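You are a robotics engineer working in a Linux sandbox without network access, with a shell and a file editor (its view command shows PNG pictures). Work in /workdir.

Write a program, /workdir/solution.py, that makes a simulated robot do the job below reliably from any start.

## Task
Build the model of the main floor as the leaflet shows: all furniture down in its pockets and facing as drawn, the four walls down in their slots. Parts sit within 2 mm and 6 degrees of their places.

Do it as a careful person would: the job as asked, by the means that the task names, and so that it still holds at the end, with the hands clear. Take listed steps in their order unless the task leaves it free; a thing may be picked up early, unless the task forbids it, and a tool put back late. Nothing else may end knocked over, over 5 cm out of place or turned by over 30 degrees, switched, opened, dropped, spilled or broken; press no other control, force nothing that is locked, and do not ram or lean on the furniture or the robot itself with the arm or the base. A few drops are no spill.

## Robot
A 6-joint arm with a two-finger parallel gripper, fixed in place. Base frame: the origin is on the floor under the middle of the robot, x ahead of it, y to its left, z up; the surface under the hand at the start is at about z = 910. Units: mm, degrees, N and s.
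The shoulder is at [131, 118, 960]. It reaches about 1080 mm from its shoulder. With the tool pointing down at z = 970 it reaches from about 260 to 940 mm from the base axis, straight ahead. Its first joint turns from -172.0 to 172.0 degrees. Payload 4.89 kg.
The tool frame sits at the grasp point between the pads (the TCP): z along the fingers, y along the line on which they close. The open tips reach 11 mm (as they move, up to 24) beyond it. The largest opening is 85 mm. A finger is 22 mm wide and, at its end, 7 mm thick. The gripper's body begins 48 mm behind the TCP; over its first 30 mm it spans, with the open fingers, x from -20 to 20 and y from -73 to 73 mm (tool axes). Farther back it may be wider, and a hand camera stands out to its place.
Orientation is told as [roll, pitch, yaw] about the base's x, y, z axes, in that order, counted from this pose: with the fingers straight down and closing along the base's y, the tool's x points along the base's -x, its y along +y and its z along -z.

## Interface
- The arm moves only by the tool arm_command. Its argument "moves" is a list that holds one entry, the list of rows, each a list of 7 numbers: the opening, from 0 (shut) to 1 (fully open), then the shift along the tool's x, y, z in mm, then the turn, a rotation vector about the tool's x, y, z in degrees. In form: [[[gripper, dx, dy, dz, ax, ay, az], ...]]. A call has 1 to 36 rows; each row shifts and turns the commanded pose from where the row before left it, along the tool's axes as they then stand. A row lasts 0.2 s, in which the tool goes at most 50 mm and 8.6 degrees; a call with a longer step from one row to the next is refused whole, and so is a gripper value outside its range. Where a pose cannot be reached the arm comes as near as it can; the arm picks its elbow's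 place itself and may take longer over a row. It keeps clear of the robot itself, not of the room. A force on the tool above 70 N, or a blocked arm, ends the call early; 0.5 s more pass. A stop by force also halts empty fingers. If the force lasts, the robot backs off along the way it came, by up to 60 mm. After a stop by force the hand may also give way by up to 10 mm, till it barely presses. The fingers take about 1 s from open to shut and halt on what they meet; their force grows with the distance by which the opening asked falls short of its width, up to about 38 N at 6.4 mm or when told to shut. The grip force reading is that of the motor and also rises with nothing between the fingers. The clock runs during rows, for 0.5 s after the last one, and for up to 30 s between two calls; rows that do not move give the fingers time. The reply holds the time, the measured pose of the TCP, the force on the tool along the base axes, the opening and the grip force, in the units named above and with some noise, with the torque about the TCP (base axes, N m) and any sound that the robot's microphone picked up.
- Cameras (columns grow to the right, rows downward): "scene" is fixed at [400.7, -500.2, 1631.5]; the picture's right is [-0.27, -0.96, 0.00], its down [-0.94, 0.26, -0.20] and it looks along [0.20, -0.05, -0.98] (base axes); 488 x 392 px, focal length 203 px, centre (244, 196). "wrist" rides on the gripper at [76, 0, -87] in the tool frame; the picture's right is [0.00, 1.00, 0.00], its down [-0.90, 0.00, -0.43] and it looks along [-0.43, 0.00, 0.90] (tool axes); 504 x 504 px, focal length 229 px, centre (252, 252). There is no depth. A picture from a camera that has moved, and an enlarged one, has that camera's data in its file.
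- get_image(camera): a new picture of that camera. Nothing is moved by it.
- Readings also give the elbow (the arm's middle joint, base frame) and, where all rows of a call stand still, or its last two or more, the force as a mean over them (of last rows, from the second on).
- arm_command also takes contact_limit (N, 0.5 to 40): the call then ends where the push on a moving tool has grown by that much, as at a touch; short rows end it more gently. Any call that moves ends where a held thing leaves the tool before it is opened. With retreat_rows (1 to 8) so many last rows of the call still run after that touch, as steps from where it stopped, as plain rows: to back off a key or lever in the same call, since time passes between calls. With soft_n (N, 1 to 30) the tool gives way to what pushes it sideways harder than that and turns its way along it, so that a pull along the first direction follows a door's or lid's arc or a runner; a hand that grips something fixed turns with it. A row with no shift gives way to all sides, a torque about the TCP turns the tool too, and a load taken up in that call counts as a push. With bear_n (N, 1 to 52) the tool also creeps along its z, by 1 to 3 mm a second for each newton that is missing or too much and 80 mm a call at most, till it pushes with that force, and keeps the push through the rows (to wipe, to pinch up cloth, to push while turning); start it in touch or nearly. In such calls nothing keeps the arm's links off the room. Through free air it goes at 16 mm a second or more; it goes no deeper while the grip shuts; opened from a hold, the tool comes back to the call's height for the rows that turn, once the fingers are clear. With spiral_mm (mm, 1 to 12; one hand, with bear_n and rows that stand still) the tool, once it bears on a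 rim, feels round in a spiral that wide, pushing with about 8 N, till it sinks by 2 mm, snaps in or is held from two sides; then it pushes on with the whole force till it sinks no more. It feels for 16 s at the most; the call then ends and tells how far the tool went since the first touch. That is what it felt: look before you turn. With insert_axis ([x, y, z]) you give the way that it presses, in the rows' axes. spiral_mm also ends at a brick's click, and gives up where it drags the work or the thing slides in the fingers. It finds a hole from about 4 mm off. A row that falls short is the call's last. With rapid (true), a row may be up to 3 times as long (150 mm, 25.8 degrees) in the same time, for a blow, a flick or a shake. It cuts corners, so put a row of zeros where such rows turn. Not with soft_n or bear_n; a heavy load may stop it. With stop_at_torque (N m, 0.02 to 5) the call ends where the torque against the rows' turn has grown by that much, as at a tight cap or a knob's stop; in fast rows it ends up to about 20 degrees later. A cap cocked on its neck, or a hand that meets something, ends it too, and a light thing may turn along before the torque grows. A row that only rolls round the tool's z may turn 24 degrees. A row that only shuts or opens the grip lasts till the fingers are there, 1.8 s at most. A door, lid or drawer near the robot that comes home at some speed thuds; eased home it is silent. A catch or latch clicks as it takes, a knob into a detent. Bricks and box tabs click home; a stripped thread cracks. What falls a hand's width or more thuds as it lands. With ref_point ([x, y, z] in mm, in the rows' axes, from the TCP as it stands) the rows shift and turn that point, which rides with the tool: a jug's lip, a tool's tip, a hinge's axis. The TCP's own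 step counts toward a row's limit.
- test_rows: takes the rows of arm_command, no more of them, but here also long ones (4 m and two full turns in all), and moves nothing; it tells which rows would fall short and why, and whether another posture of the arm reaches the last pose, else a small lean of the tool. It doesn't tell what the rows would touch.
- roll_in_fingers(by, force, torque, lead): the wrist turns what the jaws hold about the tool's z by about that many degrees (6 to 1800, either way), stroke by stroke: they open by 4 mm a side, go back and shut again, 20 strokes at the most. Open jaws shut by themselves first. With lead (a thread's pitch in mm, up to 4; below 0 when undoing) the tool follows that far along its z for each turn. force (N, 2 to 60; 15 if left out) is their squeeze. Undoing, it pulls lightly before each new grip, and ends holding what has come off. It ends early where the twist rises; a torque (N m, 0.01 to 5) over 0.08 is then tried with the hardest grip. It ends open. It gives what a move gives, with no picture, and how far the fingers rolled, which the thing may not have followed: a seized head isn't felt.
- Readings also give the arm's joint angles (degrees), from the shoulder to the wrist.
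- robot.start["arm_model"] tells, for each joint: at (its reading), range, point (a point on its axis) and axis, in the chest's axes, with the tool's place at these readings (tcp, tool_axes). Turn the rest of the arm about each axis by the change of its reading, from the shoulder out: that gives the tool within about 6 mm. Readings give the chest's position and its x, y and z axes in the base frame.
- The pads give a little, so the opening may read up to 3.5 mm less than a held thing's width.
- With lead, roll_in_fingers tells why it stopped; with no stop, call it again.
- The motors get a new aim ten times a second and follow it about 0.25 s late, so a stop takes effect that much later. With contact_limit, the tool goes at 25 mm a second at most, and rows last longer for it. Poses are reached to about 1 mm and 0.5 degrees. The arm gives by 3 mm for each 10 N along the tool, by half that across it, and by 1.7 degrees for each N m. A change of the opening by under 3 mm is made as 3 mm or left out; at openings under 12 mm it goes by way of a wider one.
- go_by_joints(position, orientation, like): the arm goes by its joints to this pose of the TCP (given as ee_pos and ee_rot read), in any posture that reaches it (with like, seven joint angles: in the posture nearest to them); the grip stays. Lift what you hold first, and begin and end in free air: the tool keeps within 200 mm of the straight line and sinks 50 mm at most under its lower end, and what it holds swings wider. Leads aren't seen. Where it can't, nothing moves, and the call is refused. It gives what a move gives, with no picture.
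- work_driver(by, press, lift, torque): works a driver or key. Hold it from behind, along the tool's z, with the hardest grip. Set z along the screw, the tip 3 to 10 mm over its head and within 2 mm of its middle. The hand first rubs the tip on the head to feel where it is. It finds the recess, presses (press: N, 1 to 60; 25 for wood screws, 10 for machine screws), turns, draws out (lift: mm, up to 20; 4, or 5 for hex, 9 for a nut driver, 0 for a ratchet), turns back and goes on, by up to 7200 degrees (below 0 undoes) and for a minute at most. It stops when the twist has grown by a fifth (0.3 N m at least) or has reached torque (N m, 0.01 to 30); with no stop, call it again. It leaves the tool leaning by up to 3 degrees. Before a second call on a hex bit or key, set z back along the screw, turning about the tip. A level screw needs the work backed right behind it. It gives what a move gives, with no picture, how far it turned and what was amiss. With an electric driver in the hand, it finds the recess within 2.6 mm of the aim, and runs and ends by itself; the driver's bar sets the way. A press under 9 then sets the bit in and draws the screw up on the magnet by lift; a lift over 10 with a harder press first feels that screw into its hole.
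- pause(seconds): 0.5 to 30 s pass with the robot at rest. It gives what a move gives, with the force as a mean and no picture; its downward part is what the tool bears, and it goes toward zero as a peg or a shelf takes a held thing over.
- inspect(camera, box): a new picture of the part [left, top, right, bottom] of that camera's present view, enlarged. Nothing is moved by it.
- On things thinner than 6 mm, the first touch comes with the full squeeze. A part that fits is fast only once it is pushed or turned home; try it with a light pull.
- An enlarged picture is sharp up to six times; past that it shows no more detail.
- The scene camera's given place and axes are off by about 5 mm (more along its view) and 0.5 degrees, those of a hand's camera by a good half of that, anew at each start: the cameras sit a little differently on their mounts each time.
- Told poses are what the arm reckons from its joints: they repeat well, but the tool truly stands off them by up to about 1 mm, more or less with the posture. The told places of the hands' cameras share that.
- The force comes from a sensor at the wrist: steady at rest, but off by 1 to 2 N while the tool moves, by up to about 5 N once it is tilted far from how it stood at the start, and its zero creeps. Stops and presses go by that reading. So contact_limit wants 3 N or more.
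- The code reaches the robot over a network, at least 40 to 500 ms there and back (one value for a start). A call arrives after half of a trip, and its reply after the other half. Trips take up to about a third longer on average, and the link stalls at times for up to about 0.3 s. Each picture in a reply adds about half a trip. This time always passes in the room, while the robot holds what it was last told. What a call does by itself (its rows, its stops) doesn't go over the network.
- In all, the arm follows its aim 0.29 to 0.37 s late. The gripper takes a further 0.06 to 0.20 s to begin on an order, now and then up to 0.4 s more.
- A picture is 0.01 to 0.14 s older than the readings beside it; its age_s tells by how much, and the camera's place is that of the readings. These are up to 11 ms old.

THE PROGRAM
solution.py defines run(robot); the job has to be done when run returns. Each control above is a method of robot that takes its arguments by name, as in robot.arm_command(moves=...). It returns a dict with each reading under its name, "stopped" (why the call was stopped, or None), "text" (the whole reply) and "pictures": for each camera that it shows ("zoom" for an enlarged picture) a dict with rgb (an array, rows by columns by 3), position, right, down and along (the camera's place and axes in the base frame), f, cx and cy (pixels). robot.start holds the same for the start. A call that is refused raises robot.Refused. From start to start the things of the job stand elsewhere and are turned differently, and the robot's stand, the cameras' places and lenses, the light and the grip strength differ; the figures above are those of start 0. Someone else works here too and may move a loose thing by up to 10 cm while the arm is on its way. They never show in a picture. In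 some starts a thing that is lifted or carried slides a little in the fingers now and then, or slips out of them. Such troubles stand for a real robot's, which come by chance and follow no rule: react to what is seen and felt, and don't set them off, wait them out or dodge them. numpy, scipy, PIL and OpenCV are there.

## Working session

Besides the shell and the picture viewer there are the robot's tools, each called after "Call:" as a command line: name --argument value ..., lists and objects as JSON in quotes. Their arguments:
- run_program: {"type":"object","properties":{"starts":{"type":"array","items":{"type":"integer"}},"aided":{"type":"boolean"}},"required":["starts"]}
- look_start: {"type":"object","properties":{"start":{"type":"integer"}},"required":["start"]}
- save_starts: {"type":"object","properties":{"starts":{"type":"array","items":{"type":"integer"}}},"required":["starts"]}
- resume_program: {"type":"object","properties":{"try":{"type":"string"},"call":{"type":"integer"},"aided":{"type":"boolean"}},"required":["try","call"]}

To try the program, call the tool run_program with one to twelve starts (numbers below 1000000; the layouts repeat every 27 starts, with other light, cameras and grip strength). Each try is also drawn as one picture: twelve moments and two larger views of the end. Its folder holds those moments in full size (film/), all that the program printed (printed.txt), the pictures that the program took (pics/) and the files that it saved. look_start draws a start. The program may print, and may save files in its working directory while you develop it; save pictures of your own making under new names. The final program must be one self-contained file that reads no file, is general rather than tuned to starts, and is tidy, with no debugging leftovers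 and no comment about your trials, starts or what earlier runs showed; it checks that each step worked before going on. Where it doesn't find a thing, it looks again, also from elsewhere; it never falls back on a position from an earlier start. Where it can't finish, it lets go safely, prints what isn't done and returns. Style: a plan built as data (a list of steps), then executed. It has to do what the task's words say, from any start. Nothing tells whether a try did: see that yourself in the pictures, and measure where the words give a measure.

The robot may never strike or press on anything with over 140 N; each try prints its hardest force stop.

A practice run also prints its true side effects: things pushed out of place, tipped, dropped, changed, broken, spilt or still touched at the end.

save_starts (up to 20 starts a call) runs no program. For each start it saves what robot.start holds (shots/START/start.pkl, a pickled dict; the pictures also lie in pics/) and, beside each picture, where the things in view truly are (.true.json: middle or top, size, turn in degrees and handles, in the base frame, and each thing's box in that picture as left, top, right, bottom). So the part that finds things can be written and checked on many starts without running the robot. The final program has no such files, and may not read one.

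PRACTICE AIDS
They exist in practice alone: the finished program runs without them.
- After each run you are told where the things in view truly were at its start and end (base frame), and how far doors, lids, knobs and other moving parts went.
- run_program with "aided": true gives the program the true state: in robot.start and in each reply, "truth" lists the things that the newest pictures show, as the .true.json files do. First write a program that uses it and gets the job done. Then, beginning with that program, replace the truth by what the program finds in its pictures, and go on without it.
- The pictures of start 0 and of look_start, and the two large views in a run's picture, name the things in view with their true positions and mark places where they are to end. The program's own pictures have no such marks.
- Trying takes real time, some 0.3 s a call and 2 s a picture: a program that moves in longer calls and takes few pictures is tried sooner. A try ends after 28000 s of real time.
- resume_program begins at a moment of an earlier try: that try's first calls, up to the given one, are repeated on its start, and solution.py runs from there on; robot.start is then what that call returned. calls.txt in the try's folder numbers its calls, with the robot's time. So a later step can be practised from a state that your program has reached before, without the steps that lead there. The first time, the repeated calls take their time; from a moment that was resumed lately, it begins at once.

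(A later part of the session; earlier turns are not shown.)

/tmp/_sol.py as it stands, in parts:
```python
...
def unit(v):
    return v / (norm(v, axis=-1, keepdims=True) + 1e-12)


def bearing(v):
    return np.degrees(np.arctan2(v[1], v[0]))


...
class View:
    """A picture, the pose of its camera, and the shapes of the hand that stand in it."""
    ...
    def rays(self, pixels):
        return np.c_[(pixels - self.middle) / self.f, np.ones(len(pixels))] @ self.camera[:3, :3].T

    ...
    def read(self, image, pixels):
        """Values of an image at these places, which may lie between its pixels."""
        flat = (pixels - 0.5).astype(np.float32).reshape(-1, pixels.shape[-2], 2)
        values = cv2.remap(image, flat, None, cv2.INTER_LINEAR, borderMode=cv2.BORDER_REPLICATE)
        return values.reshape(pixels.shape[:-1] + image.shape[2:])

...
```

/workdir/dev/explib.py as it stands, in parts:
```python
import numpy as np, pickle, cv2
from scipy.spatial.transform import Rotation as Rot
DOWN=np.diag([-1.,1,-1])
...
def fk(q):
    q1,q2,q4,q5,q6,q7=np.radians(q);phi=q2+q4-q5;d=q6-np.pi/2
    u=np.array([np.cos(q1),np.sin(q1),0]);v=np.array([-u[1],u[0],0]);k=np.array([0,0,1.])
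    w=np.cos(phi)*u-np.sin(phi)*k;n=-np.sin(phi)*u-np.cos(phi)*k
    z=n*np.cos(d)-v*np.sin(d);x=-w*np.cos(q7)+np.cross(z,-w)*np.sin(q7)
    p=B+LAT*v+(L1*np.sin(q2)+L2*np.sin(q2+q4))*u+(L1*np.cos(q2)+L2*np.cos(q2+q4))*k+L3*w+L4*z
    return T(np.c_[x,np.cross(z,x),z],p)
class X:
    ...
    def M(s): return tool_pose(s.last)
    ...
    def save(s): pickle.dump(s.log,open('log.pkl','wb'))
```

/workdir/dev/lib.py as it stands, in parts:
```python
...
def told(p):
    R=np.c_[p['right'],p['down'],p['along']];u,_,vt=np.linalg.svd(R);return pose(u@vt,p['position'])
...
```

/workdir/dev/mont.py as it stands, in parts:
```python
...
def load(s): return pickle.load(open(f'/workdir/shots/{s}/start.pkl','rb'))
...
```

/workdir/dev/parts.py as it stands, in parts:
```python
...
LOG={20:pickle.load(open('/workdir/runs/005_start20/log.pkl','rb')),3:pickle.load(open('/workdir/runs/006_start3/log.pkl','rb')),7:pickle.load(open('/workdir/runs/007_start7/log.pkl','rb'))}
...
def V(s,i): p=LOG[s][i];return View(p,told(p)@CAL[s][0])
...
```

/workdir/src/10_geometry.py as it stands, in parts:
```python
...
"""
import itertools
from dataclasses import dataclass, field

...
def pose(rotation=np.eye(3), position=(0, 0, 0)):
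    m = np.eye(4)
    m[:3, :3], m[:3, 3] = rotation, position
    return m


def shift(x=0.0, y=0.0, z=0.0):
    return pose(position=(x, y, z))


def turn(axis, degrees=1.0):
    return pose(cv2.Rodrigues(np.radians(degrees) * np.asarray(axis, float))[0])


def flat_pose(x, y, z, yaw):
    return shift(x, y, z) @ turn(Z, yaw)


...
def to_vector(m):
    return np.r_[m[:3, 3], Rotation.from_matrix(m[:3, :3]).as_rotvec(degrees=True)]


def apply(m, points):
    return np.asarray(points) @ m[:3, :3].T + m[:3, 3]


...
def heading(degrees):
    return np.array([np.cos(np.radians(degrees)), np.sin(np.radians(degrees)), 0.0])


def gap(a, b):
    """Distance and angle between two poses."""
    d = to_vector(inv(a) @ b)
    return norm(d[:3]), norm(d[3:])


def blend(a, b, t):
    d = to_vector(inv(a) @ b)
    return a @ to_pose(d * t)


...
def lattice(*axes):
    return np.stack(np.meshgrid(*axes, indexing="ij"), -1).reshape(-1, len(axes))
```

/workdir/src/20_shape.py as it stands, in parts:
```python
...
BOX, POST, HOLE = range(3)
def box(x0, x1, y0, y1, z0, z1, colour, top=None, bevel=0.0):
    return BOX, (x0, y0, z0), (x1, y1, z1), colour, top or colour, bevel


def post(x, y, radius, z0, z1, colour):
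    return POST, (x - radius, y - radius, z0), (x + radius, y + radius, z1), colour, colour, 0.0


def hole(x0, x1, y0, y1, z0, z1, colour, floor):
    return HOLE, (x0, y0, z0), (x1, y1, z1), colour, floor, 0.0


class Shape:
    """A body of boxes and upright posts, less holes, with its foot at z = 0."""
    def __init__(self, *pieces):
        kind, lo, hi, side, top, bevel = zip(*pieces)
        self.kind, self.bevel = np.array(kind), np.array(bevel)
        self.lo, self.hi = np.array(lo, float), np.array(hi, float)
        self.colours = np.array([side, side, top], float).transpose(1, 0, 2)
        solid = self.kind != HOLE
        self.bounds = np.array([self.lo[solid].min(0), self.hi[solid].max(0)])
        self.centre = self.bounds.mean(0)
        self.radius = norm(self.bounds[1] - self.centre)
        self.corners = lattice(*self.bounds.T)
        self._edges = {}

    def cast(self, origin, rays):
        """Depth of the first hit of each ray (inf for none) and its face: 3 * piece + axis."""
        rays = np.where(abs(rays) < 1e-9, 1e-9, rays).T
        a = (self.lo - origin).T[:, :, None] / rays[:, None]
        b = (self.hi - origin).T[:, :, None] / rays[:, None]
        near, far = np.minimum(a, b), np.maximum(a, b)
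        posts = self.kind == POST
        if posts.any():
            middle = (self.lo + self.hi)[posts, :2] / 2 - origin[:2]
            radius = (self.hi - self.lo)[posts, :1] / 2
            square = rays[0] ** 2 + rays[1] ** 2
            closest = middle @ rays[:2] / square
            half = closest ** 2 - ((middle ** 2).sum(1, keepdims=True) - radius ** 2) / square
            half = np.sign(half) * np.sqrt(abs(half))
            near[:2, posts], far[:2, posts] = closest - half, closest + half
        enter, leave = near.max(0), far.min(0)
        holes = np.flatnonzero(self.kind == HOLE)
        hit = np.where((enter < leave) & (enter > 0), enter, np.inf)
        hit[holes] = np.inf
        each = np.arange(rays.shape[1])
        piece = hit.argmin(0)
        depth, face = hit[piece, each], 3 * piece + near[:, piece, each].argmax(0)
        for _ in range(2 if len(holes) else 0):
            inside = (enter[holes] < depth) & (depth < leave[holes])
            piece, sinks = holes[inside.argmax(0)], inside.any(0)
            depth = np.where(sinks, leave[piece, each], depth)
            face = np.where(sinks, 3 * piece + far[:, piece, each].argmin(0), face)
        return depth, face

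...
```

View /workdir/view/m.png

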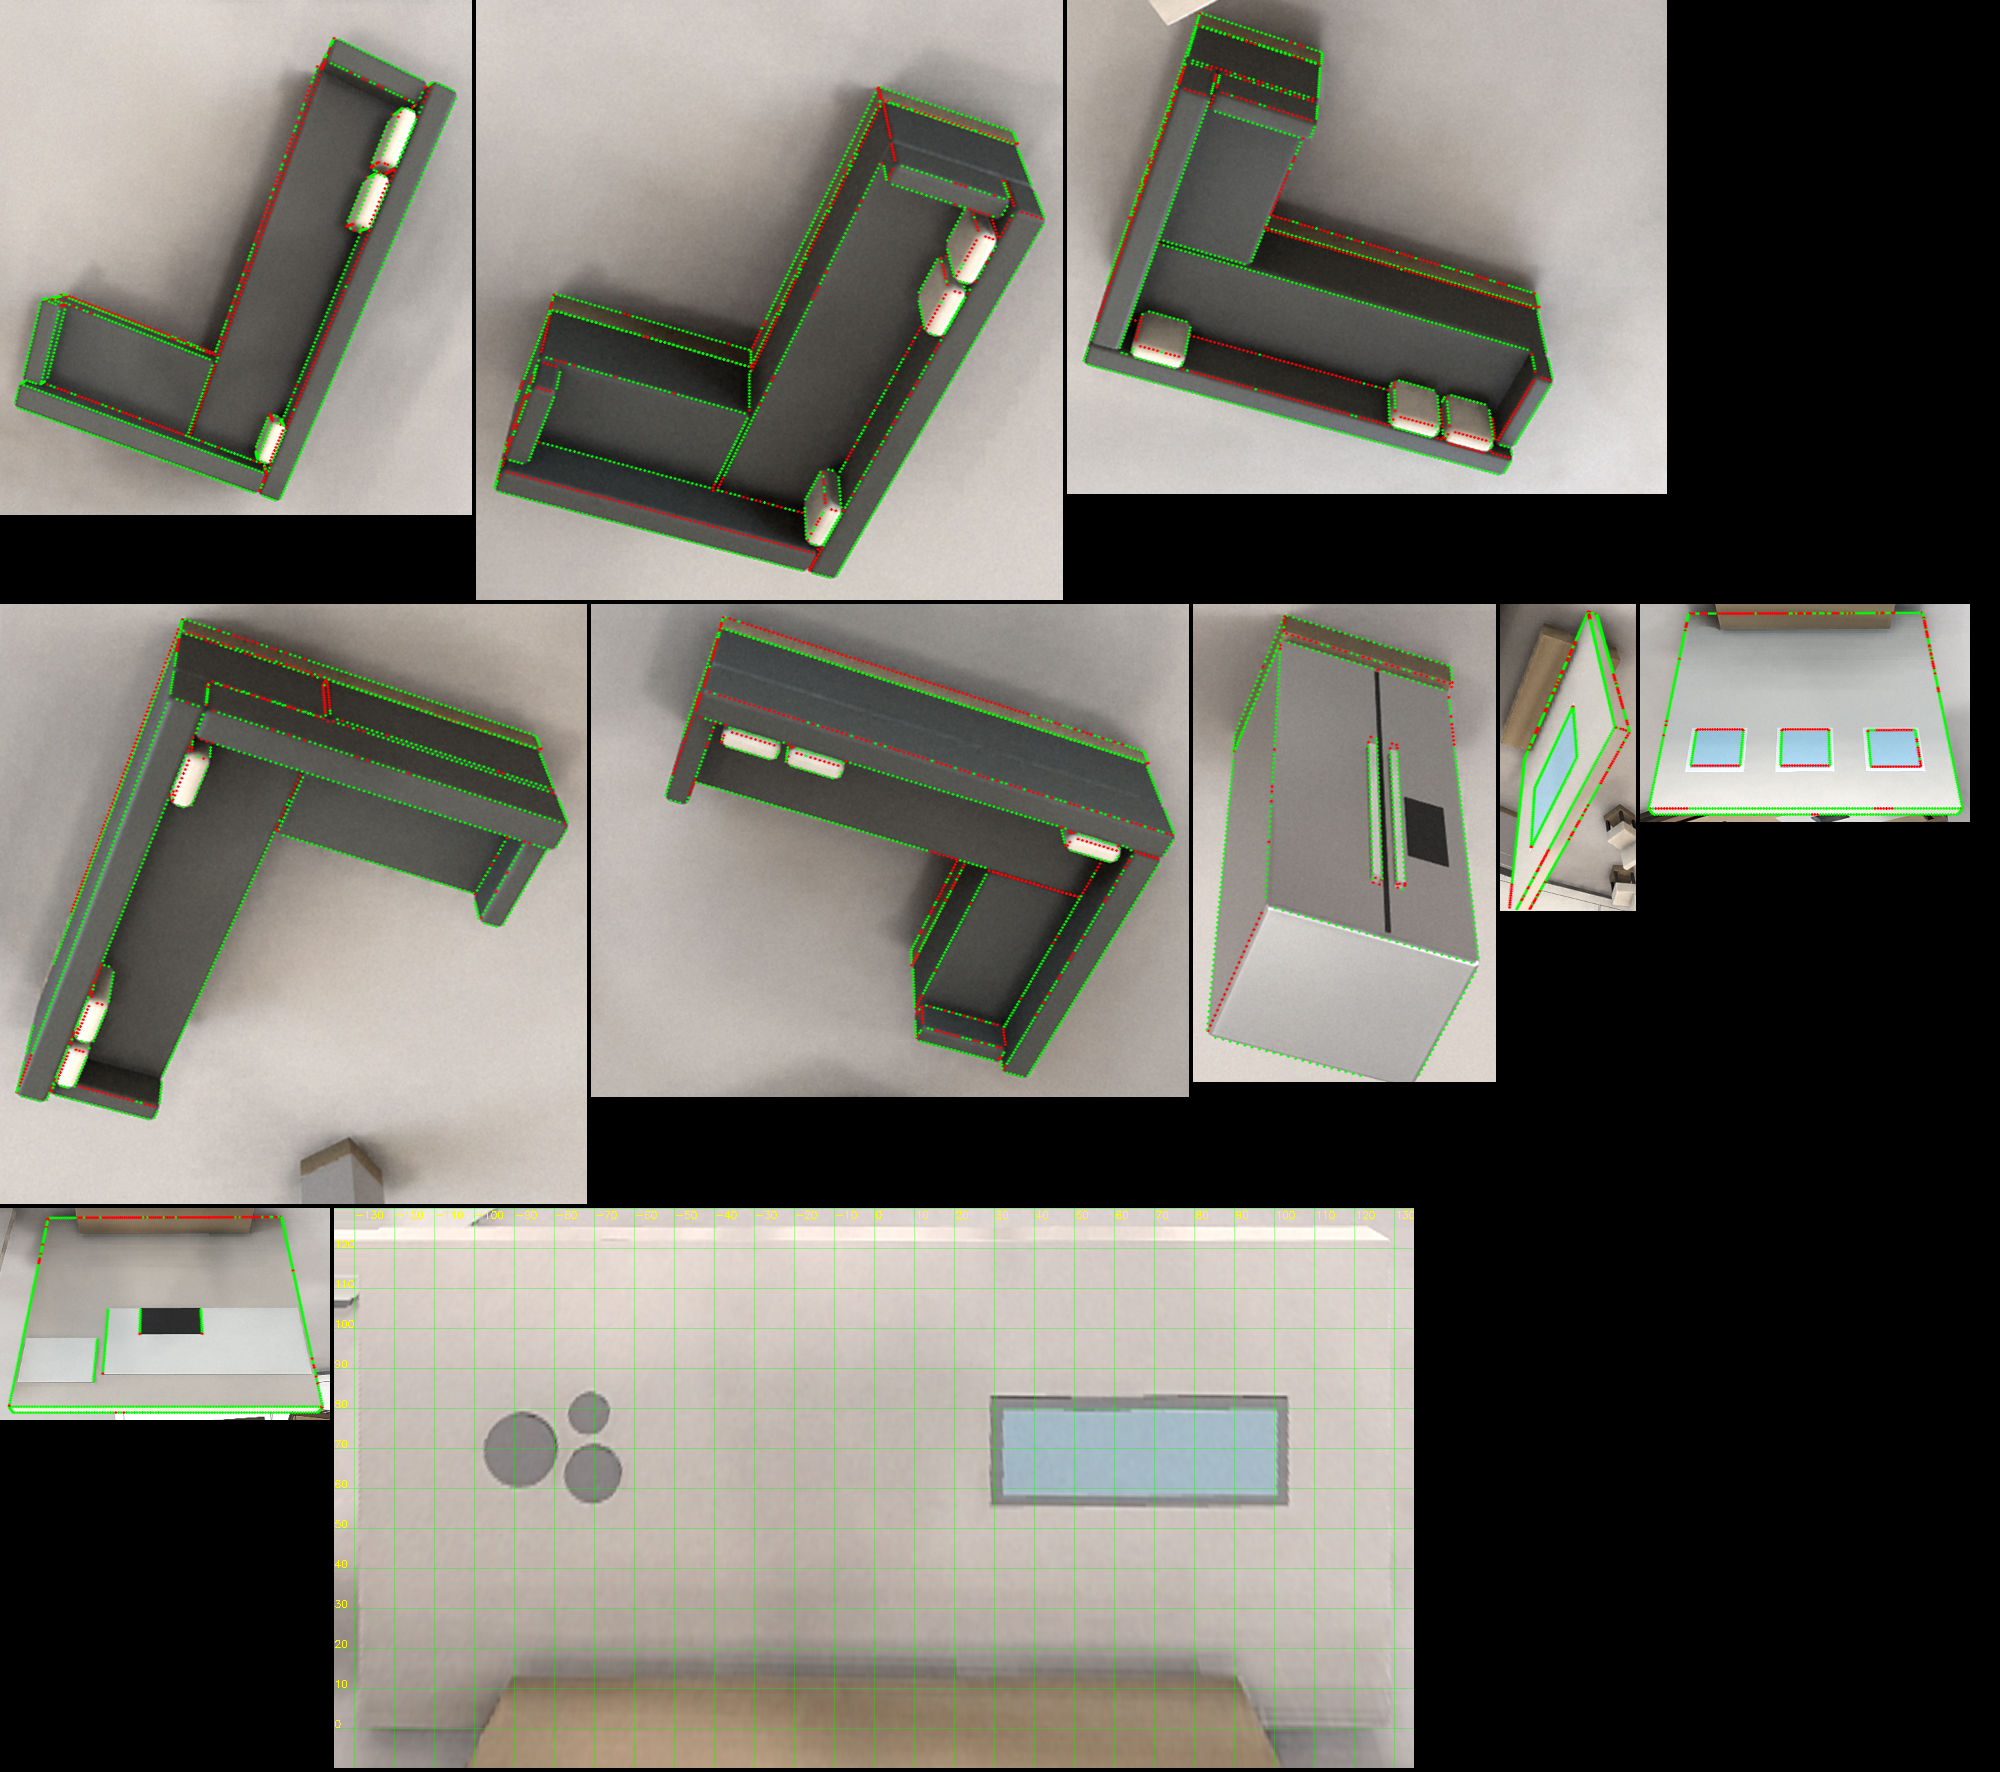

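```bash
cd /workdir; cat > dev/t1.py <<'E'
exec(open('/workdir/dev/parts.py').read())
import explib
for s in range(27):
    st=pickle.load(open(f'/workdir/shots/{s}/start.pkl','rb'))
    T=json.load(open(f'/workdir/shots/{s}/pics/000_scene.true.json'))['things']
    b=[t for t in T if t['name']=='model base'][0];bb=bearing(np.array(b['centre'])-[60,0,0])
    P=np.array([t['centre'] for t in T])-[60,0,0];be=np.degrees(np.arctan2(P[:,1],P[:,0]))-bb;r=norm(P[:,:2],axis=1)
    q=np.delete(st['joint angles'],2)
    print(s,np.array(st['ee_pos']).round(),st['ee_rot'],(explib.fk(q)[:3,3]-st['ee_pos']).round(),'cam',np.round(st['pictures']['scene']['position']),'base r %.0f b %.0f'%(r[0],bb),'rel %.0f %.0f'%(be.min(),be.max()),'r %.0f %.0f'%(r.min(),r.max()))
print(st['pictures']['wrist']['right'],st['pictures']['wrist']['down'],st['pictures']['wrist']['position'])
# leaflet corners, by hand from views 16 and 17 (montage px at 400/504)
v16,v17=V(7,16),V(7,17)
def tri(a,b):
    A=[];B_=[]
    for v,p in ((v16,a),(v17,b)):
        d=unit(v.rays(np.array([p])*504/400))[0];M=np.eye(3)-np.outer(d,d);A.append(M);B_.append(M@v.eye)
    return np.linalg.lstsq(np.vstack(A),np.hstack(B_),rcond=None)[0]
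print(tri((358,123),(369,165)),tri((314,359),(306,332)),tri((36,358),(80,322)))
d=v17.rays(np.array([[98,51]])*504/400)[0];print(v17.eye+d*(915-v17.eye[2])/d[2])
save([cv2.resize(LOG[3][i]['rgb'],None,fx=.9,fy=.9) for i in (37,38,39)]+[cv2.resize(LOG[7][17]['rgb'],None,fx=.9,fy=.9)],4)
E
python3 dev/t1.py
```

```text
0 [ 544. -134. 1155.] [0.0, 0.0, 0.0] [ 0. -0. -0.] cam [ 401. -500. 1632.] base r 629 b -37 rel -43 36 r 453 954
1 [ 542. -144. 1175.] [0.0, 0.0, 0.1] [ 0. -1.  0.] cam [ 401.  648. 1632.] base r 606 b -8 rel -31 43 r 513 1010
2 [ 436. -187. 1240.] [0.0, 0.0, 0.1] [ 0. -1.  1.] cam [  52. -648. 1473.] base r 588 b -5 rel -38 42 r 462 930
3 [ 463.  303. 1221.] [0.1, -0.1, 0.1] [-0. -0. -0.] cam [ 401. -647. 1474.] base r 476 b -3 rel -38 53 r 469 962
4 [ 244. -467. 1222.] [0.0, 0.0, 0.0] [ 0. -0.  1.] cam [ 402.  498. 1633.] base r 658 b -24 rel -48 37 r 438 904
5 [ 432.  196. 1191.] [0.0, 0.0, 0.0] [-0. -0.  0.] cam [ 401. -499. 1632.] base r 642 b -14 rel -39 33 r 370 946
6 [ 505.   61. 1230.] [0.0, 0.0, 0.0] [-0.  0.  0.] cam [  52.  499. 1473.] base r 541 b -3 rel -41 51 r 373 867
7 [ 412. -379. 1195.] [0.0, 0.1, 0.0] [ 0. -0. -0.] cam [ 401.  648. 1633.] base r 632 b -5 rel -32 42 r 454 993
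8 [ 544. -136. 1164.] [0.1, -0.1, 0.1] [ 0. -0. -0.] cam [ 402.  648. 1633.] base r 570 b -8 rel -39 43 r 513 915
9 [ 386.  238. 1198.] [0.0, -0.1, 0.1] [ 0. -0. -0.] cam [ 222. -498. 1632.] base r 553 b -3 rel -39 44 r 413 931
10 [ 325. -345. 1234.] [-0.1, 0.0, 0.0] [ 0. -0. -0.] cam [ 401.  498. 1473.] base r 635 b -7 rel -35 39 r 479 1018
11 [ -50. -558. 1159.] [0.0, 0.0, 0.0] [ 0. -0.  1.] cam [  51. -500. 1632.] base r 602 b -61 rel -36 49 r 424 1009
12 [ 477.  295. 1152.] [0.0, 0.0, 0.0] [ 0. -0.  0.] cam [ 222. -648. 1633.] base r 692 b 3 rel -34 37 r 458 964
13 [ 558.   98. 1205.] [-0.1, 0.0, 0.0] [0. 2. 1.] cam [  52.  499. 1632.] base r 594 b 37 rel -42 44 r 401 886
14 [ 304. -364. 1247.] [0.0, 0.0, 0.0] [ 0. -1.  0.] cam [ 221. -650. 1632.] base r 556 b -57 rel -39 46 r 509 1006
15 [ 533.  128. 1226.] [0.0, 0.0, 0.0] [-0. -0. -0.] cam [ 402. -648. 1633.] base r 635 b -3 rel -32 40 r 444 1045
16 [ 474. -290. 1179.] [0.0, 0.0, 0.1] [ 0. -0. -1.] cam [ 222.  499. 1634.] base r 536 b 3 rel -48 43 r 396 888
17 [ 325. -346. 1211.] [0.0, 0.0, 0.1] [ 0.  0. -1.] cam [ 401. -500. 1632.] base r 618 b -32 rel -45 41 r 398 941
18 [ 328.  325. 1203.] [0.0, 0.0, 0.0] [ 0.  1. -0.] cam [ 401. -498. 1634.] base r 477 b 39 rel -42 39 r 416 877
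19 [ 575.  -71. 1152.] [0.0, 0.0, 0.0] [-0. -0. -0.] cam [  51.  647. 1473.] base r 579 b -12 rel -22 48 r 350 969
20 [ 318. -297. 1255.] [0.0, 0.0, 0.1] [ 0. -1. -0.] cam [  51.  648. 1633.] base r 609 b 2 rel -41 48 r 438 892
21 [ 546.  156. 1187.] [0.0, 0.0, 0.0] [ 0. -0.  0.] cam [ 223. -648. 1472.] base r 701 b -13 rel -36 41 r 531 1027
22 [ 560.    6. 1154.] [0.0, 0.0, 0.0] [0. 0. 0.] cam [ 400. -499. 1633.] base r 485 b -28 rel -42 35 r 485 945
23 [ 364. -427. 1158.] [-0.1, -0.1, 0.0] [ 0. -0.  0.] cam [ 401.  648. 1633.] base r 553 b 1 rel -45 32 r 468 944
24 [ 330.  205. 1215.] [-0.1, 0.0, 0.0] [-0. -0. -0.] cam [ 221. -498. 1633.] base r 690 b -1 rel -34 37 r 446 943
25 [ 454.  329. 1160.] [0.0, 0.0, 0.0] [-0.  0. -0.] cam [ 402. -646. 1631.] base r 564 b 10 rel -44 24 r 564 1029
26 [ 454.  274. 1203.] [0.0, 0.0, 0.1] [-0.  0.  1.] cam [ 222. -498. 1474.] base r 508 b -10 rel -32 44 r 508 936
[-0.  1.  0.] [0.9  0.   0.43] [ 377.   274.  1291.2]
[909.   500.41 914.56] [1055.3   496.55 1174.12] [1043.67   79.04 1174.83]
[900.33  80.49 915.  ]
```

View /workdir/view/m.png

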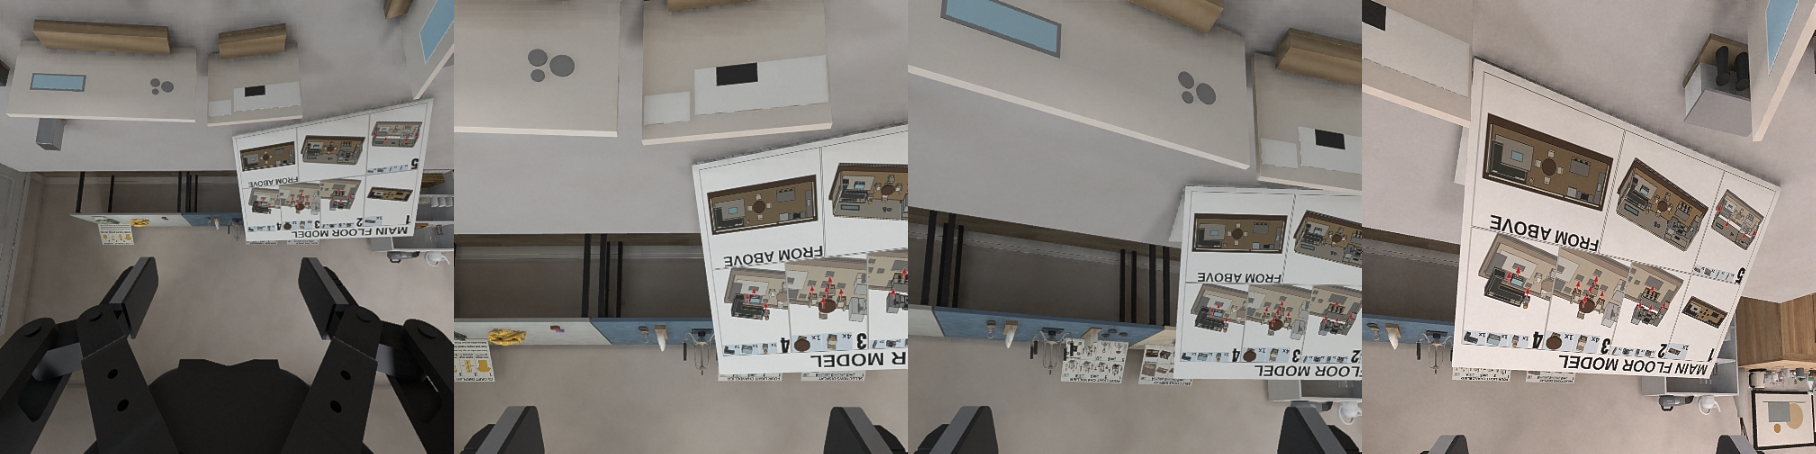

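```bash
cd /workdir; cat > src/30_models.py <<'E'


# ------------------------------------------------- the kit and its leaflet

# Colours are ratios to the table top's red, green and blue. Metal mirrors what is around it.
METAL = (np.nan,) * 3
WOOD, WOOD_TOP = (0.60, 0.50, 0.35), (0.85, 0.70, 0.47)
WALNUT, WALNUT_SIDE = (0.68, 0.54, 0.44), (0.50, 0.38, 0.30)
FLOOR, FLOOR_SIDE, RUG = (0.98, 0.87, 0.63), (0.48, 0.42, 0.32), (1.08, 1.06, 1.04)
FELT, SLOT, BLACK = (0.32, 0.33, 0.33), (0.16, 0.14, 0.12), (0.18, 0.19, 0.19)
CREAM, CREAM_TOP, STONE = (1.05, 1.03, 0.96), (1.28, 1.26, 1.18), (0.85, 0.87, 0.89)
CLOTH, CLOTH_TOP = (0.26, 0.29, 0.29), (0.34, 0.37, 0.36)
GLASS, AMBER, WHITE = (0.85, 1.10, 1.30), (1.25, 1.03, 0.58), (1.25, 1.28, 1.28)
PLASTER, PLASTER_TOP, GREY = (0.95, 0.91, 0.83), (1.25, 1.20, 1.10), (0.70, 0.72, 0.74)

INK = 0.002         # thickness given to prints
PLAY = 0.35         # between a part and each side of its pocket
BASE_TOP, POCKET_DEPTH, SLOT_DEPTH = 20.0, 6.0, 12.0


@dataclass(eq=False)
class Kind:
    """A kind of thing. Its front faces its own -y."""
    name: str
    shape: Shape
    grips: tuple = ()       # (x, y, z, the axis on which the fingers close, width)
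    same: tuple = (0,)      # turns after which it looks just the same
    alike: tuple = (180,)   # turns after which it looks nearly the same
    feet: int = 1           # how many of its first pieces go into the base
    rest: "Kind" = None     # the stand in which it comes


def plinth(length, depth, side=WOOD, top=WOOD_TOP):
    return box(-length / 2, length / 2, -depth / 2, depth / 2, 0, 6, side, top)


def front_print(x0, x1, z0, z1, y, colour, layer=1):
    return box(x0, x1, y - layer * INK, y, z0, z1, colour)


def window(x0, x1, z0, z1):
    return [front_print(x0, x1, z0, z1, y, GLASS) for y in (-3.3, 3.3)]


def wall(name, length, *prints, same=(0,), alike=(180,)):
    half, foot = length / 2, 0.35 * length
    rest = Kind("wall rest", Shape(box(-foot, foot, -27, 27, 0, 6, WOOD, WOOD_TOP),
                                   box(-foot, foot, -27, -3.4, 6, 20, WOOD, WOOD_TOP),
                                   box(-foot, foot, 3.4, 27, 6, 20, WOOD, WOOD_TOP)))
    shape = Shape(box(-half, half, -3, 3, 0, 122, PLASTER, PLASTER_TOP), *prints)
    grips = [(x, 0, 105, Y, 6) for x in (0, -20, 20, -40, 40)]
    return Kind(name, shape, grips, same, alike, rest=rest)


SINK = Kind("sink counter", Shape(
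    plinth(102, 24), box(-51, 51, -12, 12, 6, 40, CREAM), box(-51, 51, -12, 12, 40, 42.1, STONE),
    box(-16, 8, -8, 6, 42.1, 42.5, METAL), post(-4, 9, 1, 42, 51, METAL)),
    [(x, 0, 30, Y, 24) for x in (0, -18, 18, -36, 36)])
RANGE = Kind("range", Shape(
    plinth(64, 24), box(-32, -12, -12, 12, 6, 40, CREAM), box(18, 32, -12, 12, 6, 40, CREAM),
    box(-32, -12, -12, 12, 40, 42.1, STONE), box(18, 32, -12, 12, 40, 42.1, STONE),
    box(-12, 18, -12, 12, 6, 42, METAL), box(-11, 17, -11, 9, 42, 42.3, BLACK),
    box(-12, 18, 9, 12, 42, 51, METAL), front_print(-8, 14, 18, 32.5, -12.2, BLACK)),
    [(x, 0, 30, Y, 24) for x in (3, -15, 18)] + [(0, 0, 30, X, 64)])
FRIDGE = Kind("fridge", Shape(
    plinth(34, 30), box(-17, 17, -13.5, 15, 6, 75, METAL, bevel=1),
    front_print(-12.5, -5.5, 42, 56, -13.7, BLACK), front_print(-2.5, -1.7, 8, 73, -13.7, BLACK),
    post(-4.2, -14.4, 0.7, 30, 64.5, METAL), post(-0.2, -14.4, 0.7, 30, 64.5, METAL)),
    [(0, 0.7, 58, X, 34), (0, 0.7, 66, X, 34), (0, 0, 58, Y, 30)], alike=(90, 180, 270))
ISLAND = Kind("island", Shape(
    plinth(72, 46), box(-34, 34, -4, 22, 6, 40, CREAM), box(-36, 36, -13, 23, 39.9, 42.2, STONE),
    *[post(x, -16, r, z0, z1, BLACK) for x in (-20, 0, 20) for r, z0, z1 in ((5.3, 6, 30), (6, 30, 32))]),
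    [(0, 5, 32, X, 72), (0, 5, 43, Y, 36)])
DINING = Kind("dining table", Shape(
    plinth(24, 24), post(0, 0, 24, 27.8, 36.1, WALNUT), post(0, 0, 8.9, 6, 6.1, BLACK),
    post(0, 0, 4.5, 6, 28, BLACK)),
    [(0, 0, 30, heading(a), 48) for a in range(0, 180, 15)], (0, 90, 180, 270), range(10, 90, 10))
CHAIR = Kind("chair", Shape(
    plinth(20, 20), box(-10, 10, -10, 10, 17, 25.5, CREAM, CREAM_TOP, 1),
    box(-10, 10, 5.5, 10, 25, 42, CREAM, CREAM_TOP, 1),
    *[box(x - 1.4, x + 1.4, y - 1.4, y + 1.4, 6, 17, BLACK) for x in (-8, 8) for y in (-8, 8)]),
    [(0, 0, 23, X, 20), (0, 0, 23, Y, 20)], alike=(90, 180, 270))
LAMP = Kind("lamp table", Shape(
    plinth(18, 18), box(-9, 9, -9, 9, 6, 24, METAL, bevel=0.4), post(0, 0, 3, 24, 37, METAL),
    post(0, 0, 7, 37, 47, AMBER)),
    [(0, 0, 22, X, 18), (0, 0, 22, Y, 18)], (0, 90, 180, 270), (22, 45, 67))
COFFEE = Kind("coffee table", Shape(
    plinth(36, 22, METAL, METAL), box(-18, 18, -11, 11, 19.6, 22, METAL, GLASS),
    box(-18, 18, -11, 11, 11, 13, METAL),
    *[box(x - 1.5, x + 1.5, y - 1.5, y + 1.5, 6, 20, METAL) for x in (-16.5, 16.5) for y in (-9.5, 9.5)]),
    [(0, 0, 20, Y, 22), (0, 0, 20, X, 36)], (0, 180), ())
SOFA = Kind("sofa", Shape(
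    box(-61, 61, 10, 46, 0, 6, WOOD, WOOD_TOP), box(27, 61, -46, 46, 0, 6, WOOD, WOOD_TOP),
    *[box(*span, CLOTH, CLOTH_TOP, 1) for span in (
        (-61, 61, 10, 46, 6, 24.5), (27, 61, -46, 10, 6, 24.5), (-61, 61, 38, 46, 24.5, 37),
        (53, 61, -46, 38, 24.5, 37), (-61, -55, 10, 38, 24.5, 33.5), (27, 53, -46, -40, 24.5, 33.5))],
    *[box(x - 7, x + 7, 33, 38, 24.5, 38, CREAM, CREAM_TOP, 1.5) for x in (-46, -30, 43)]),
    [(x, 28, 21, Y, 36) for x in (8, -10, -28, -45)] + [(44, y, 21, X, 34) for y in (-10, -28)],
    alike=(), feet=2)
WIDE_WALL = wall("wide window wall", 132, *window(-32, 32, 62, 102), same=(0, 180), alike=())
THREE_WALL = wall("three window wall", 132, *window(-51, -29, 81, 101), *window(-11, 11, 81, 101),
                  *window(29, 51, 81, 101), same=(0, 180), alike=())
CUPBOARD_WALL = wall("cupboard wall", 136, front_print(-67, 28, 68, 106, -3.2, WHITE),
                     front_print(32, 66, 86, 110, -3.2, WHITE), front_print(-18, 12, 68, 84, -3.2, BLACK, 2))
MIRROR_WALL = wall("mirror wall", 258, front_print(29, 103, 56, 83, -3.2, GREY),
                   front_print(32, 101, 58, 80, -3.2, GLASS, 2))


@dataclass(eq=False)
class Step:
    """One part of the leaflet's steps, and its place in the base's own frame."""
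    number: int
    kind: Kind
    x: float
    y: float
    yaw: float

    @property
    def depth(self):
        return SLOT_DEPTH if self.kind.rest else POCKET_DEPTH

    @property
    def place(self):
        return flat_pose(self.x, self.y, BASE_TOP - self.depth, self.yaw)

    def holes(self):
        shape, colours = self.kind.shape, (SLOT, SLOT) if self.kind.rest else (FLOOR_SIDE, FELT)
        for lo, hi in zip(shape.lo[:self.kind.feet], shape.hi):
            (x0, y0, z), (x1, y1, _) = np.sort(apply(self.place, [lo, hi]), axis=0)
            yield hole(x0 - PLAY, x1 + PLAY, y0 - PLAY, y1 + PLAY, z + 0.2, BASE_TOP + 3 * INK, *colours)


PLAN = [
    Step(2, FRIDGE, -87, 54, 0),
    Step(2, RANGE, -140, 57, 0),
    Step(2, SINK, -188, 18, 90),
    Step(2, ISLAND, -100, -29, 0),
    Step(3, DINING, 8, 1, 0),
    Step(3, CHAIR, 8, 41, 0),
    Step(3, CHAIR, -32, 1, 90),
    Step(3, CHAIR, 48, 1, -90),
    Step(3, CHAIR, 8, -39, 180),
    Step(4, LAMP, 62, 55, 0),
    Step(4, SOFA, 139, 23, 0),
    Step(4, COFFEE, 118, -1, 0),
    Step(5, MIRROR_WALL, 71, 75, 0),
    Step(5, CUPBOARD_WALL, -132, 75, 0),
    Step(5, WIDE_WALL, -206, 3, 90),
    Step(5, THREE_WALL, 206, 3, -90),
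]

BASE = Kind("base", Shape(
    box(-218, 218, -87, 87, 0, BASE_TOP, WALNUT_SIDE, WALNUT),
    box(-201, 201, -65, 71.5, BASE_TOP, BASE_TOP + INK, FLOOR),
    box(68, 190, -41, 29, BASE_TOP, BASE_TOP + 2 * INK, RUG),
    *[h for step in PLAN for h in step.holes()]))
LEAFLET = Kind("leaflet", Shape(box(-210, 210, 0, 3, 0, 297, WHITE)), alike=())
LEAFLET_LEAN = shift(z=4) @ turn(X, -30)
IN_REST = shift(z=6)
E
cat > src/60_arm.py <<'E'


# ------------------------------------------------- the arm and what it may hit

SHOULDER = np.array([60.0, 0.0, 960.0])
UPPER_ARM, FOREARM, SIDE, WRIST, HAND = 425.0, 392.2, 134.0, 100.0, 242.0
JOINT_RANGE = np.array([(-165, -90, 9, -55, 22, -172), (165, 108, 155, 215, 158, 172)])
JOINT_SWEEP = np.array([11.0, 11.0, 7.0, 4.5, 4.0, 1.6])    # mm that a degree sweeps, roughly
DOWN = pose(np.diag([-1.0, 1.0, -1.0]))
LENS = shift(76, 0, -87.5)
WIDEST = 85.2


def joints_for(tools):
    """Joint angles (elbow up) for tool poses; NaN where one is out of reach."""
    x, z = tools[..., :3, 0], tools[..., :3, 2]
    wrist = tools[..., :3, 3] - HAND * z - SHOULDER
    with np.errstate(invalid="ignore"):
        q1 = np.arctan2(wrist[..., 1], wrist[..., 0]) - np.arcsin(SIDE / norm(wrist[..., :2], axis=-1))
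        out = np.stack([np.cos(q1), np.sin(q1), 0 * q1], -1)
        pitch = np.arctan2(-(z * out).sum(-1), -z[..., 2])
        link = np.cos(pitch)[..., None] * out - np.sin(pitch)[..., None] * Z
        r, h = ((wrist - WRIST * link) * out).sum(-1), (wrist - WRIST * link)[..., 2]
        q3 = np.arccos((r * r + h * h - UPPER_ARM ** 2 - FOREARM ** 2) / (2 * UPPER_ARM * FOREARM))
        q2 = np.arctan2(r, h) - np.arctan2(FOREARM * np.sin(q3), UPPER_ARM + FOREARM * np.cos(q3))
        q5 = np.arccos((z * np.cross(Z, out)).sum(-1))
        q6 = np.arctan2((np.cross(x, link) * z).sum(-1), -(link * x).sum(-1))
    return np.degrees(np.stack([q1, q2, q3, q2 + q3 - pitch, q5, q6], -1))


def within_range(joints):
    return ((joints >= JOINT_RANGE[0]) & (joints <= JOINT_RANGE[1])).all(-1)


def arm_at(joints):
    """For rows of joint angles: the tool's poses, and balls (x, y, z, radius) that cover the links."""
    q1, q2, q3, q4, q5, q6 = np.radians(np.atleast_2d(joints)).T[..., None]
    out, side, pitch = np.cos(q1) * X + np.sin(q1) * Y, np.cos(q1) * Y - np.sin(q1) * X, q2 + q3 - q4
    elbow = SHOULDER + UPPER_ARM * (np.sin(q2) * out + np.cos(q2) * Z)
    cuff = elbow + FOREARM * (np.sin(q2 + q3) * out + np.cos(q2 + q3) * Z)
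    link = np.cos(pitch) * out - np.sin(pitch) * Z
    wrist = cuff + SIDE * side + WRIST * link
    z = np.cos(q5) * side - np.sin(q5) * (np.sin(pitch) * out + np.cos(pitch) * Z)
    x = -np.cos(q6) * link - np.sin(q6) * np.cross(z, link)
    tools = np.tile(np.eye(4), (len(z), 1, 1))
    tools[:, :3] = np.stack([x, np.cross(z, x), z, wrist + HAND * z], -1)
    links = [(SHOULDER + 110 * side, SHOULDER + 162 * side, 60, 2),
             (SHOULDER + 138 * side, elbow + 138 * side, 52, 11), (elbow + 27 * side, elbow + 147 * side, 59, 4),
             (elbow + 7 * side, cuff + 7 * side, 43, 16), (cuff - 13 * side, cuff + SIDE * side, 45, 6),
             (cuff + SIDE * side, wrist + 10 * link, 45, 5), (wrist - 20 * z, wrist + 110 * z, 44, 6)]
    balls = [np.c_[a + t * (b - a), np.full(len(z), radius)]
             for a, b, radius, count in links for t in np.linspace(0, 1, count)]
    return tools, np.stack(balls, 1)


def tip_reach(opening):
    """How far the finger tips reach beyond the TCP."""
    return np.sqrt(57.5 ** 2 - (opening / 2 - 5.7) ** 2) - 33


@functools.cache
def hand_shape(opening):
    """The gripper in the tool's frame. The first four pieces are the pads and their backs."""
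    y, tip = opening / 2, tip_reach(opening)
    knuckle, low = 55 + 7 * opening / WIDEST, -63 - 24 * (opening / WIDEST) ** 2
    finger = [(11, y, y + 7, tip - 37.5, tip), (8, y + 7, y + 13.5, tip - 37.5, tip - 7),
              (14, y + 1, y + 31, tip - 56, tip - 37.5), (19.5, y + 1.5, y + 14, tip - 56, tip - 39),
              (14, y + 20, (y + 25 + knuckle) / 2 + 7, min(low, tip - 66), tip - 47),
              (14, 30, knuckle + 7, -92, min(low + 8, tip - 66)), (19.5, 0, y + 8, -80, min(tip - 56, -46))]
    pieces = [box(-half, half, *sorted((s * y0, s * y1)), z0, z1, BLACK)
              for half, y0, y1, z0, z1 in finger for s in (-1, 1)]
    return Shape(*pieces, box(-30, 30, -44, 44, -100, -68, BLACK), post(0, 0, 39, -145, -78, BLACK),
                 box(-54, -30, -20, 20, -126, -80, BLACK), box(30, 70, -12, 12, -132, -104, BLACK),
                 box(64, 100, -18, 18, -120, -86, BLACK))


@functools.cache
def balls_of(shape, margin=0.0, first=0):
    """Balls (x, y, z, radius) that fill a shape's solid pieces, from this one on."""
    balls = []
    for kind, lo, hi in list(zip(shape.kind, shape.lo, shape.hi))[first:]:
        radius = min((hi - lo).min() / 2, 12.0)
        if kind == HOLE or radius < 0.8:
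            continue
        step = max(1.7 * radius, 6.0)
        middles = lattice(*[np.linspace(a + radius, b - radius, int(np.ceil((b - a - 2 * radius) / step)) + 1)
                            for a, b in zip(lo, hi)])
        if kind == POST:
            axis, room = (lo + hi)[:2] / 2, (hi[0] - lo[0]) / 2 - radius
            away = middles[:, :2] - axis
            middles[:, :2] = axis + unit(away) * np.minimum(norm(away, axis=1), room)[:, None]
        else:
            balls += [[*corner, margin] for corner in lattice(*zip(lo, hi))]
        balls += [[*middle, radius + margin] for middle in middles]
    return np.array(balls)


def carried(tools, balls):
    """Balls that ride on each of these poses."""
    middles = balls[:, :3] @ tools[:, :3, :3].transpose(0, 2, 1) + tools[:, None, :3, 3]
    return np.dstack([middles, np.broadcast_to(balls[:, 3], middles.shape[:2])])


def room_for(balls, bodies, enough=40.0):
    """For each set of balls, its least distance from the bodies, if that is less than enough."""
    least = np.full(len(balls), enough)
    owner, flat = np.repeat(np.arange(len(balls)), balls.shape[1]), balls.reshape(-1, 4)
    lowest, highest = flat[:, :3] - flat[:, 3:] - enough, flat[:, :3] + flat[:, 3:] + enough
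    for shape, where in bodies:
        corners = apply(where, shape.corners)
        near = np.flatnonzero(lowest[:, 2] < corners[:, 2].max())
        near = near[((lowest[near] < corners.max(0)) & (highest[near] > corners.min(0))).all(1)]
        if len(near):
            distance = shape.distance(apply(inv(where), flat[near, :3])) - flat[near, 3]
            np.minimum.at(least, owner[near], distance)
    return least


@dataclass
class Space:
    """The bodies (shape, pose) among which the arm moves, with this opening and load (shape, pose in the tool)."""
    bodies: list
    opening: float
    load: tuple = None

    def room(self, joints):
        """For rows of joint angles: the clearance, below zero for a clash, and the hand's lowest height."""
        joints = np.atleast_2d(joints)
        allowed = within_range(joints)
        tools, links = arm_at(np.nan_to_num(joints))
        hand = carried(tools, balls_of(hand_shape(round(self.opening)), 1.0))
        if self.load:
            hand = np.hstack([hand, carried(tools @ self.load[1], balls_of(self.load[0]))])
        room = np.minimum(room_for(np.hstack([links[:, 2:], hand]), self.bodies),
                          4 * room_for(links[:, :2], self.bodies))
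        own = norm(hand[:, ::5, None, :3] - links[:, None, 4:31:2, :3], axis=3) - links[:, None, 4:31:2, 3]
        allowed &= own.min((1, 2)) > 35
        return np.where(allowed, room, -99.0), (hand[..., 2] - hand[..., 3]).min(1)

    def room_along(self, *tools):
        """The least clearance on straight lines through these tool poses."""
        joints = joints_for(np.array(straight(tools, 9.0)))
        if not within_range(joints).all() or abs(np.diff(joints, axis=0)).max(initial=0) > 20:
            return -99.0
        return self.room(joints)[0].min()

    def route(self, start, goal, cruise):
        """Joint angles along a free way, above the cruise height where it can be; None if there is none."""
        ends = np.array([start, goal])
        tools = arm_at(ends)[0]
        inward = unit((SHOULDER - tools[:, :3, 3]) * (1, 1, 0))
        nodes = [start, goal]
        for tool, way in zip(tools, inward):
            for rise in (40, 90, 160, 260):
                lifted = joints_for(np.array([shift(*(rise * Z + back * way)) @ tool for back in range(0, 300, 20)]))
                nodes += list(lifted[within_range(lifted)][:1])
        nodes += [(q1, q2, 80, 80 + q2, 90, q6) for q1, *_, q6 in (*ends, ends.mean(0)) for q2 in (0, 18)]
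        nodes += list((ends[np.arange(40) % 2] + HALTON[:40] * (8, 9, 16, 20, 16, 25) - (0, 7, 0, 0, 0, 0)))
        nodes = np.array(nodes)
        room = self.room(nodes)[0]
        keep = (room > 4) | (np.arange(len(nodes)) < 2)
        nodes, room = nodes[keep], room[keep]
        cost = norm((nodes[:, None] - nodes) * JOINT_SWEEP, axis=2) + 30
        legs = {}
        for _ in range(150):
            total, before = csgraph.dijkstra(cost, indices=1, return_predecessors=True)
            if total[0] > 1e6:
                return None
            way = [0]
            while way[-1] != 1:
                way.append(before[way[-1]])
            unchecked = [leg for leg in zip(way, way[1:]) if leg not in legs]
            if not unchecked:
                return np.vstack([legs[leg] for leg in zip(way, way[1:])])
            for a, b in unchecked:
                joints = np.linspace(nodes[a], nodes[b], int(cost[a, b] / 10))
                clear, lowest = self.room(joints)
                run = norm(np.diff(arm_at(joints)[0][:, :2, 3], axis=0), axis=1)
                cost[a, b] += 3 * run @ (lowest[1:] < cruise) + 2 * np.maximum(20 - clear, 0).sum()
                cost[a, b] = cost[b, a] = 1e7 if clear.min() < min(4, room[a], room[b]) - 0.5 else cost[a, b]
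                legs[a, b], legs[b, a] = joints, joints[::-1]
        return None


def straight(tools, step):
    """Poses on straight lines through these, at most step mm and 0.17 step degrees apart."""
    poses = [tools[0]]
    for a, b in zip(tools, tools[1:]):
        distance, angle = gap(a, b)
        count = max(int(np.ceil(max(distance, angle / 0.17) / step)), 1)
        poses += [blend(a, b, (i + 1) / count) for i in range(count)]
    return poses
E
cat > src/70_hand.py <<'E'


# ------------------------------------------------------ driving the robot

class Trouble(Exception):
    """A step did not go as it should."""


def camera_of(picture):
    u, _, v = np.linalg.svd(np.c_[picture["right"], picture["down"], picture["along"]])
    return pose(u @ v, picture["position"])


class Hand:
    """The robot, moved by poses in the base frame."""

    def __init__(self, robot):
        self.robot, self.reply = robot, robot.start
        self.aim, self.asked = self.tool, WIDEST
        self.lens = inv(self.tool) @ camera_of(robot.start["pictures"]["wrist"])
        self.focal = robot.start["pictures"]["wrist"]["f"]
        self.mount = np.eye(4)      # the camera's true pose, seen from its told pose

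    @property
    def tool(self):
        rotation = Rotation.from_euler("xyz", self.reply["ee_rot"], degrees=True).as_matrix()
        return pose(rotation, self.reply["ee_pos"]) @ DOWN

    @property
    def joints(self):
        return joints_for(self.tool)

    @property
    def opening(self):
        return float(np.clip(self.reply["opening"], 0, WIDEST))

    def send(self, rows, **options):
        grip = float(np.clip(self.asked / WIDEST, 0, 1))
        self.reply = self.robot.arm_command(moves=[[[grip, *map(float, row)] for row in rows]], **options)
        return self.reply["stopped"]

    def follow(self, tools, **options):
        """Goes through these poses, a row for each, and comes to rest. Returns why it stopped, if it did."""
        sag = inv(self.tool) @ self.aim
        aims = [self.aim] + [tool @ sag for tool in (*tools, tools[-1], tools[-1])]
        rows = [to_vector(inv(a) @ b) for a, b in zip(aims, aims[1:])]
        self.aim = aims[-1]
        for first in range(0, len(rows), 36):
            stopped = self.send(rows[first:first + 36], **options)
            if stopped or gap(self.tool, aims[min(first + 36, len(rows))])[0] > 12:
                self.aim = self.tool
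                return stopped or "the arm fell short"
        return None

    def line(self, *tools, step=20.0, **options):
        return self.follow(straight([self.tool, *tools], step)[1:], **options)

    def travel(self, joints, space):
        """Follows a route, the more slowly the less room it has."""
        tools, pace = arm_at(joints)[0], np.clip(1.2 * space.room(joints)[0], 14, 46)
        rows = [self.tool]
        for tool, following, step in zip(tools, tools[1:], ndimage.minimum_filter1d(pace, 7)):
            distance, angle = gap(rows[-1], following)
            if max(distance, angle / 0.17) > step:
                rows.append(tool)
        return self.follow(straight([*rows, tools[-1]], 47)[1:])

    def settle(self, tool):
        if any(np.array(gap(self.tool, tool)) > (0.4, 0.15)):
            return self.line(tool, step=6)

    def grip(self, opening):
        self.asked = opening
        self.send([np.zeros(6)])
        return self.opening

    def picture(self, target=None, radius=0.0):
        """A view from the hand's camera, enlarged to so many mm around the target."""
        if target is None:
            picture = self.robot.get_image(camera="wrist")["pictures"]["wrist"]
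        else:
            x, y, depth = apply(inv(self.tool @ self.lens @ self.mount), target)
            half = float(np.clip(self.focal * radius * norm((x, y, depth)) / depth ** 2, 42, 251))
            u, v = np.clip(252 + self.focal * np.array([x, y]) / depth, half, 504 - half).tolist()
            reply = self.robot.inspect(camera="wrist", box=[u - half, v - half, u + half, v + half])
            picture = reply["pictures"]["zoom"]
        fingers = Shape(*hand_shape(round(self.opening)).grown(1.2)[:14])
        return View(picture, camera_of(picture) @ self.mount, [(fingers, self.tool)])
E
python3 - <<'E'
s=open('/workdir/src/10_geometry.py').read()
s=s.replace("import itertools\n","import functools\nimport itertools\n").replace("from scipy.spatial.transform","from scipy.sparse import csgraph\nfrom scipy.spatial.transform")
open('/workdir/src/10_geometry.py','w').write(s)
s=open('/workdir/src/20_shape.py').read()
s=s.replace('''        kind, lo, hi, side, top, bevel = zip(*pieces)
''','''        self.pieces = pieces
        kind, lo, hi, side, top, bevel = zip(*pieces)
''').replace('''    def cast(self''','''    def grown(self, margin):
        return [(kind, np.subtract(lo, margin), np.add(hi, margin), *more) for kind, lo, hi, *more in self.pieces]

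    def cast(self''')
open('/workdir/src/20_shape.py','w').write(s)
E
cat > dev/t2.py <<'E'
exec(open('/workdir/dev/parts.py').read())
import explib
for i in (5,16,17):
    p=LOG[7][i];q=joints_for(p['tool']);print(q,p['q'],gap(arm_at(q)[0][0],p['tool']),p['right'][:],repr(float(p['down'][0])),to_vector(inv(p['tool'])@told(p)))
for w in (0,6,20,40,85): print(w,tip_reach(w),len(balls_of(hand_shape(w),1.)))
for st in PLAN: print(st.kind.name,len(balls_of(st.kind.shape)),end='; ')
ims=[]
for i in range(40,49):
    p=LOG[3][i];v=V(3,i);S=Shape(*hand_shape(round(p['opening'])).grown(1.2)[:14])
    px=lattice(np.arange(504.),np.arange(504.))[:,::-1]+.5
    m=(v.cast([(S,p['tool'])],px)[1]>=0).reshape(504,504)
    im=(v.rgb*1.5).clip(0,255).astype(np.uint8);im[m&~ndimage.binary_erosion(m)]=(255,0,0);ims.append(cv2.resize(im,(380,380),interpolation=cv2.INTER_AREA))
save(ims,5)
E
python3 dev/t2.py
```

```text
[-26.91 -10.   114.51 127.08  78.71 -24.79] [-26.9, -10.0, 0.0, 114.5, 127.1, 78.6, -24.8] (np.float64(3.253789242835214e-13), np.float64(2.6951571955358673e-14)) [-0.01  1.    0.  ] 0.6345 [ 75.87  -0.21 -87.22 -20.05 -19.97  88.28]
[ 23.19  14.26  95.77 167.68 110.39  12.21] [23.2, 14.3, 0.0, 95.8, 167.7, 110.3, 12.2] (np.float64(4.586218839772967e-13), np.float64(2.1952711161245493e-14)) [ 0.  1. -0.] 0.0807 [ 75.17  -0.5  -86.81 -20.1  -19.84  88.34]
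[-16.04  -1.34 105.27 156.4   54.89 -23.38] [-16.0, -1.3, 0.0, 105.3, 156.4, 54.9, -23.4] (np.float64(5.000625921500417e-13), np.float64(8.994526798710249e-15)) [-0.43  0.9   0.01] 0.0734 [ 75.44  -0.02 -87.07 -19.95 -19.91  88.35]
0 24.216780755299403 458
6 24.436573713967306 430
20 24.338991968816472 408
40 22.693446652187006 410
85 11.181557238286658 470
fridge 62; range 161; sink counter 195; island 266; dining table 76; chair 109; chair 109; chair 109; chair 109; lamp table 33; sofa 451; coffee table 162; mirror wall 911; cupboard wall 491; wide window wall 470; three window wall 470; Traceback (most recent call last):
  File "/workdir/dev/t2.py", line 12, in <module>
    im=(v.rgb*1.5).clip(0,255).astype(np.uint8);im[m&~ndimage.binary_erosion(m)]=(255,0,0);ims.append(cv2.resize(im,(380,380),interpolation=cv2.INTER_AREA))
                                                ~~^^^^^^^^^^^^^^^^^^^^^^^^^^^^^^
IndexError: boolean index did not match indexed array along axis 0; size of axis is 392 but size of corresponding boolean axis is 504
```

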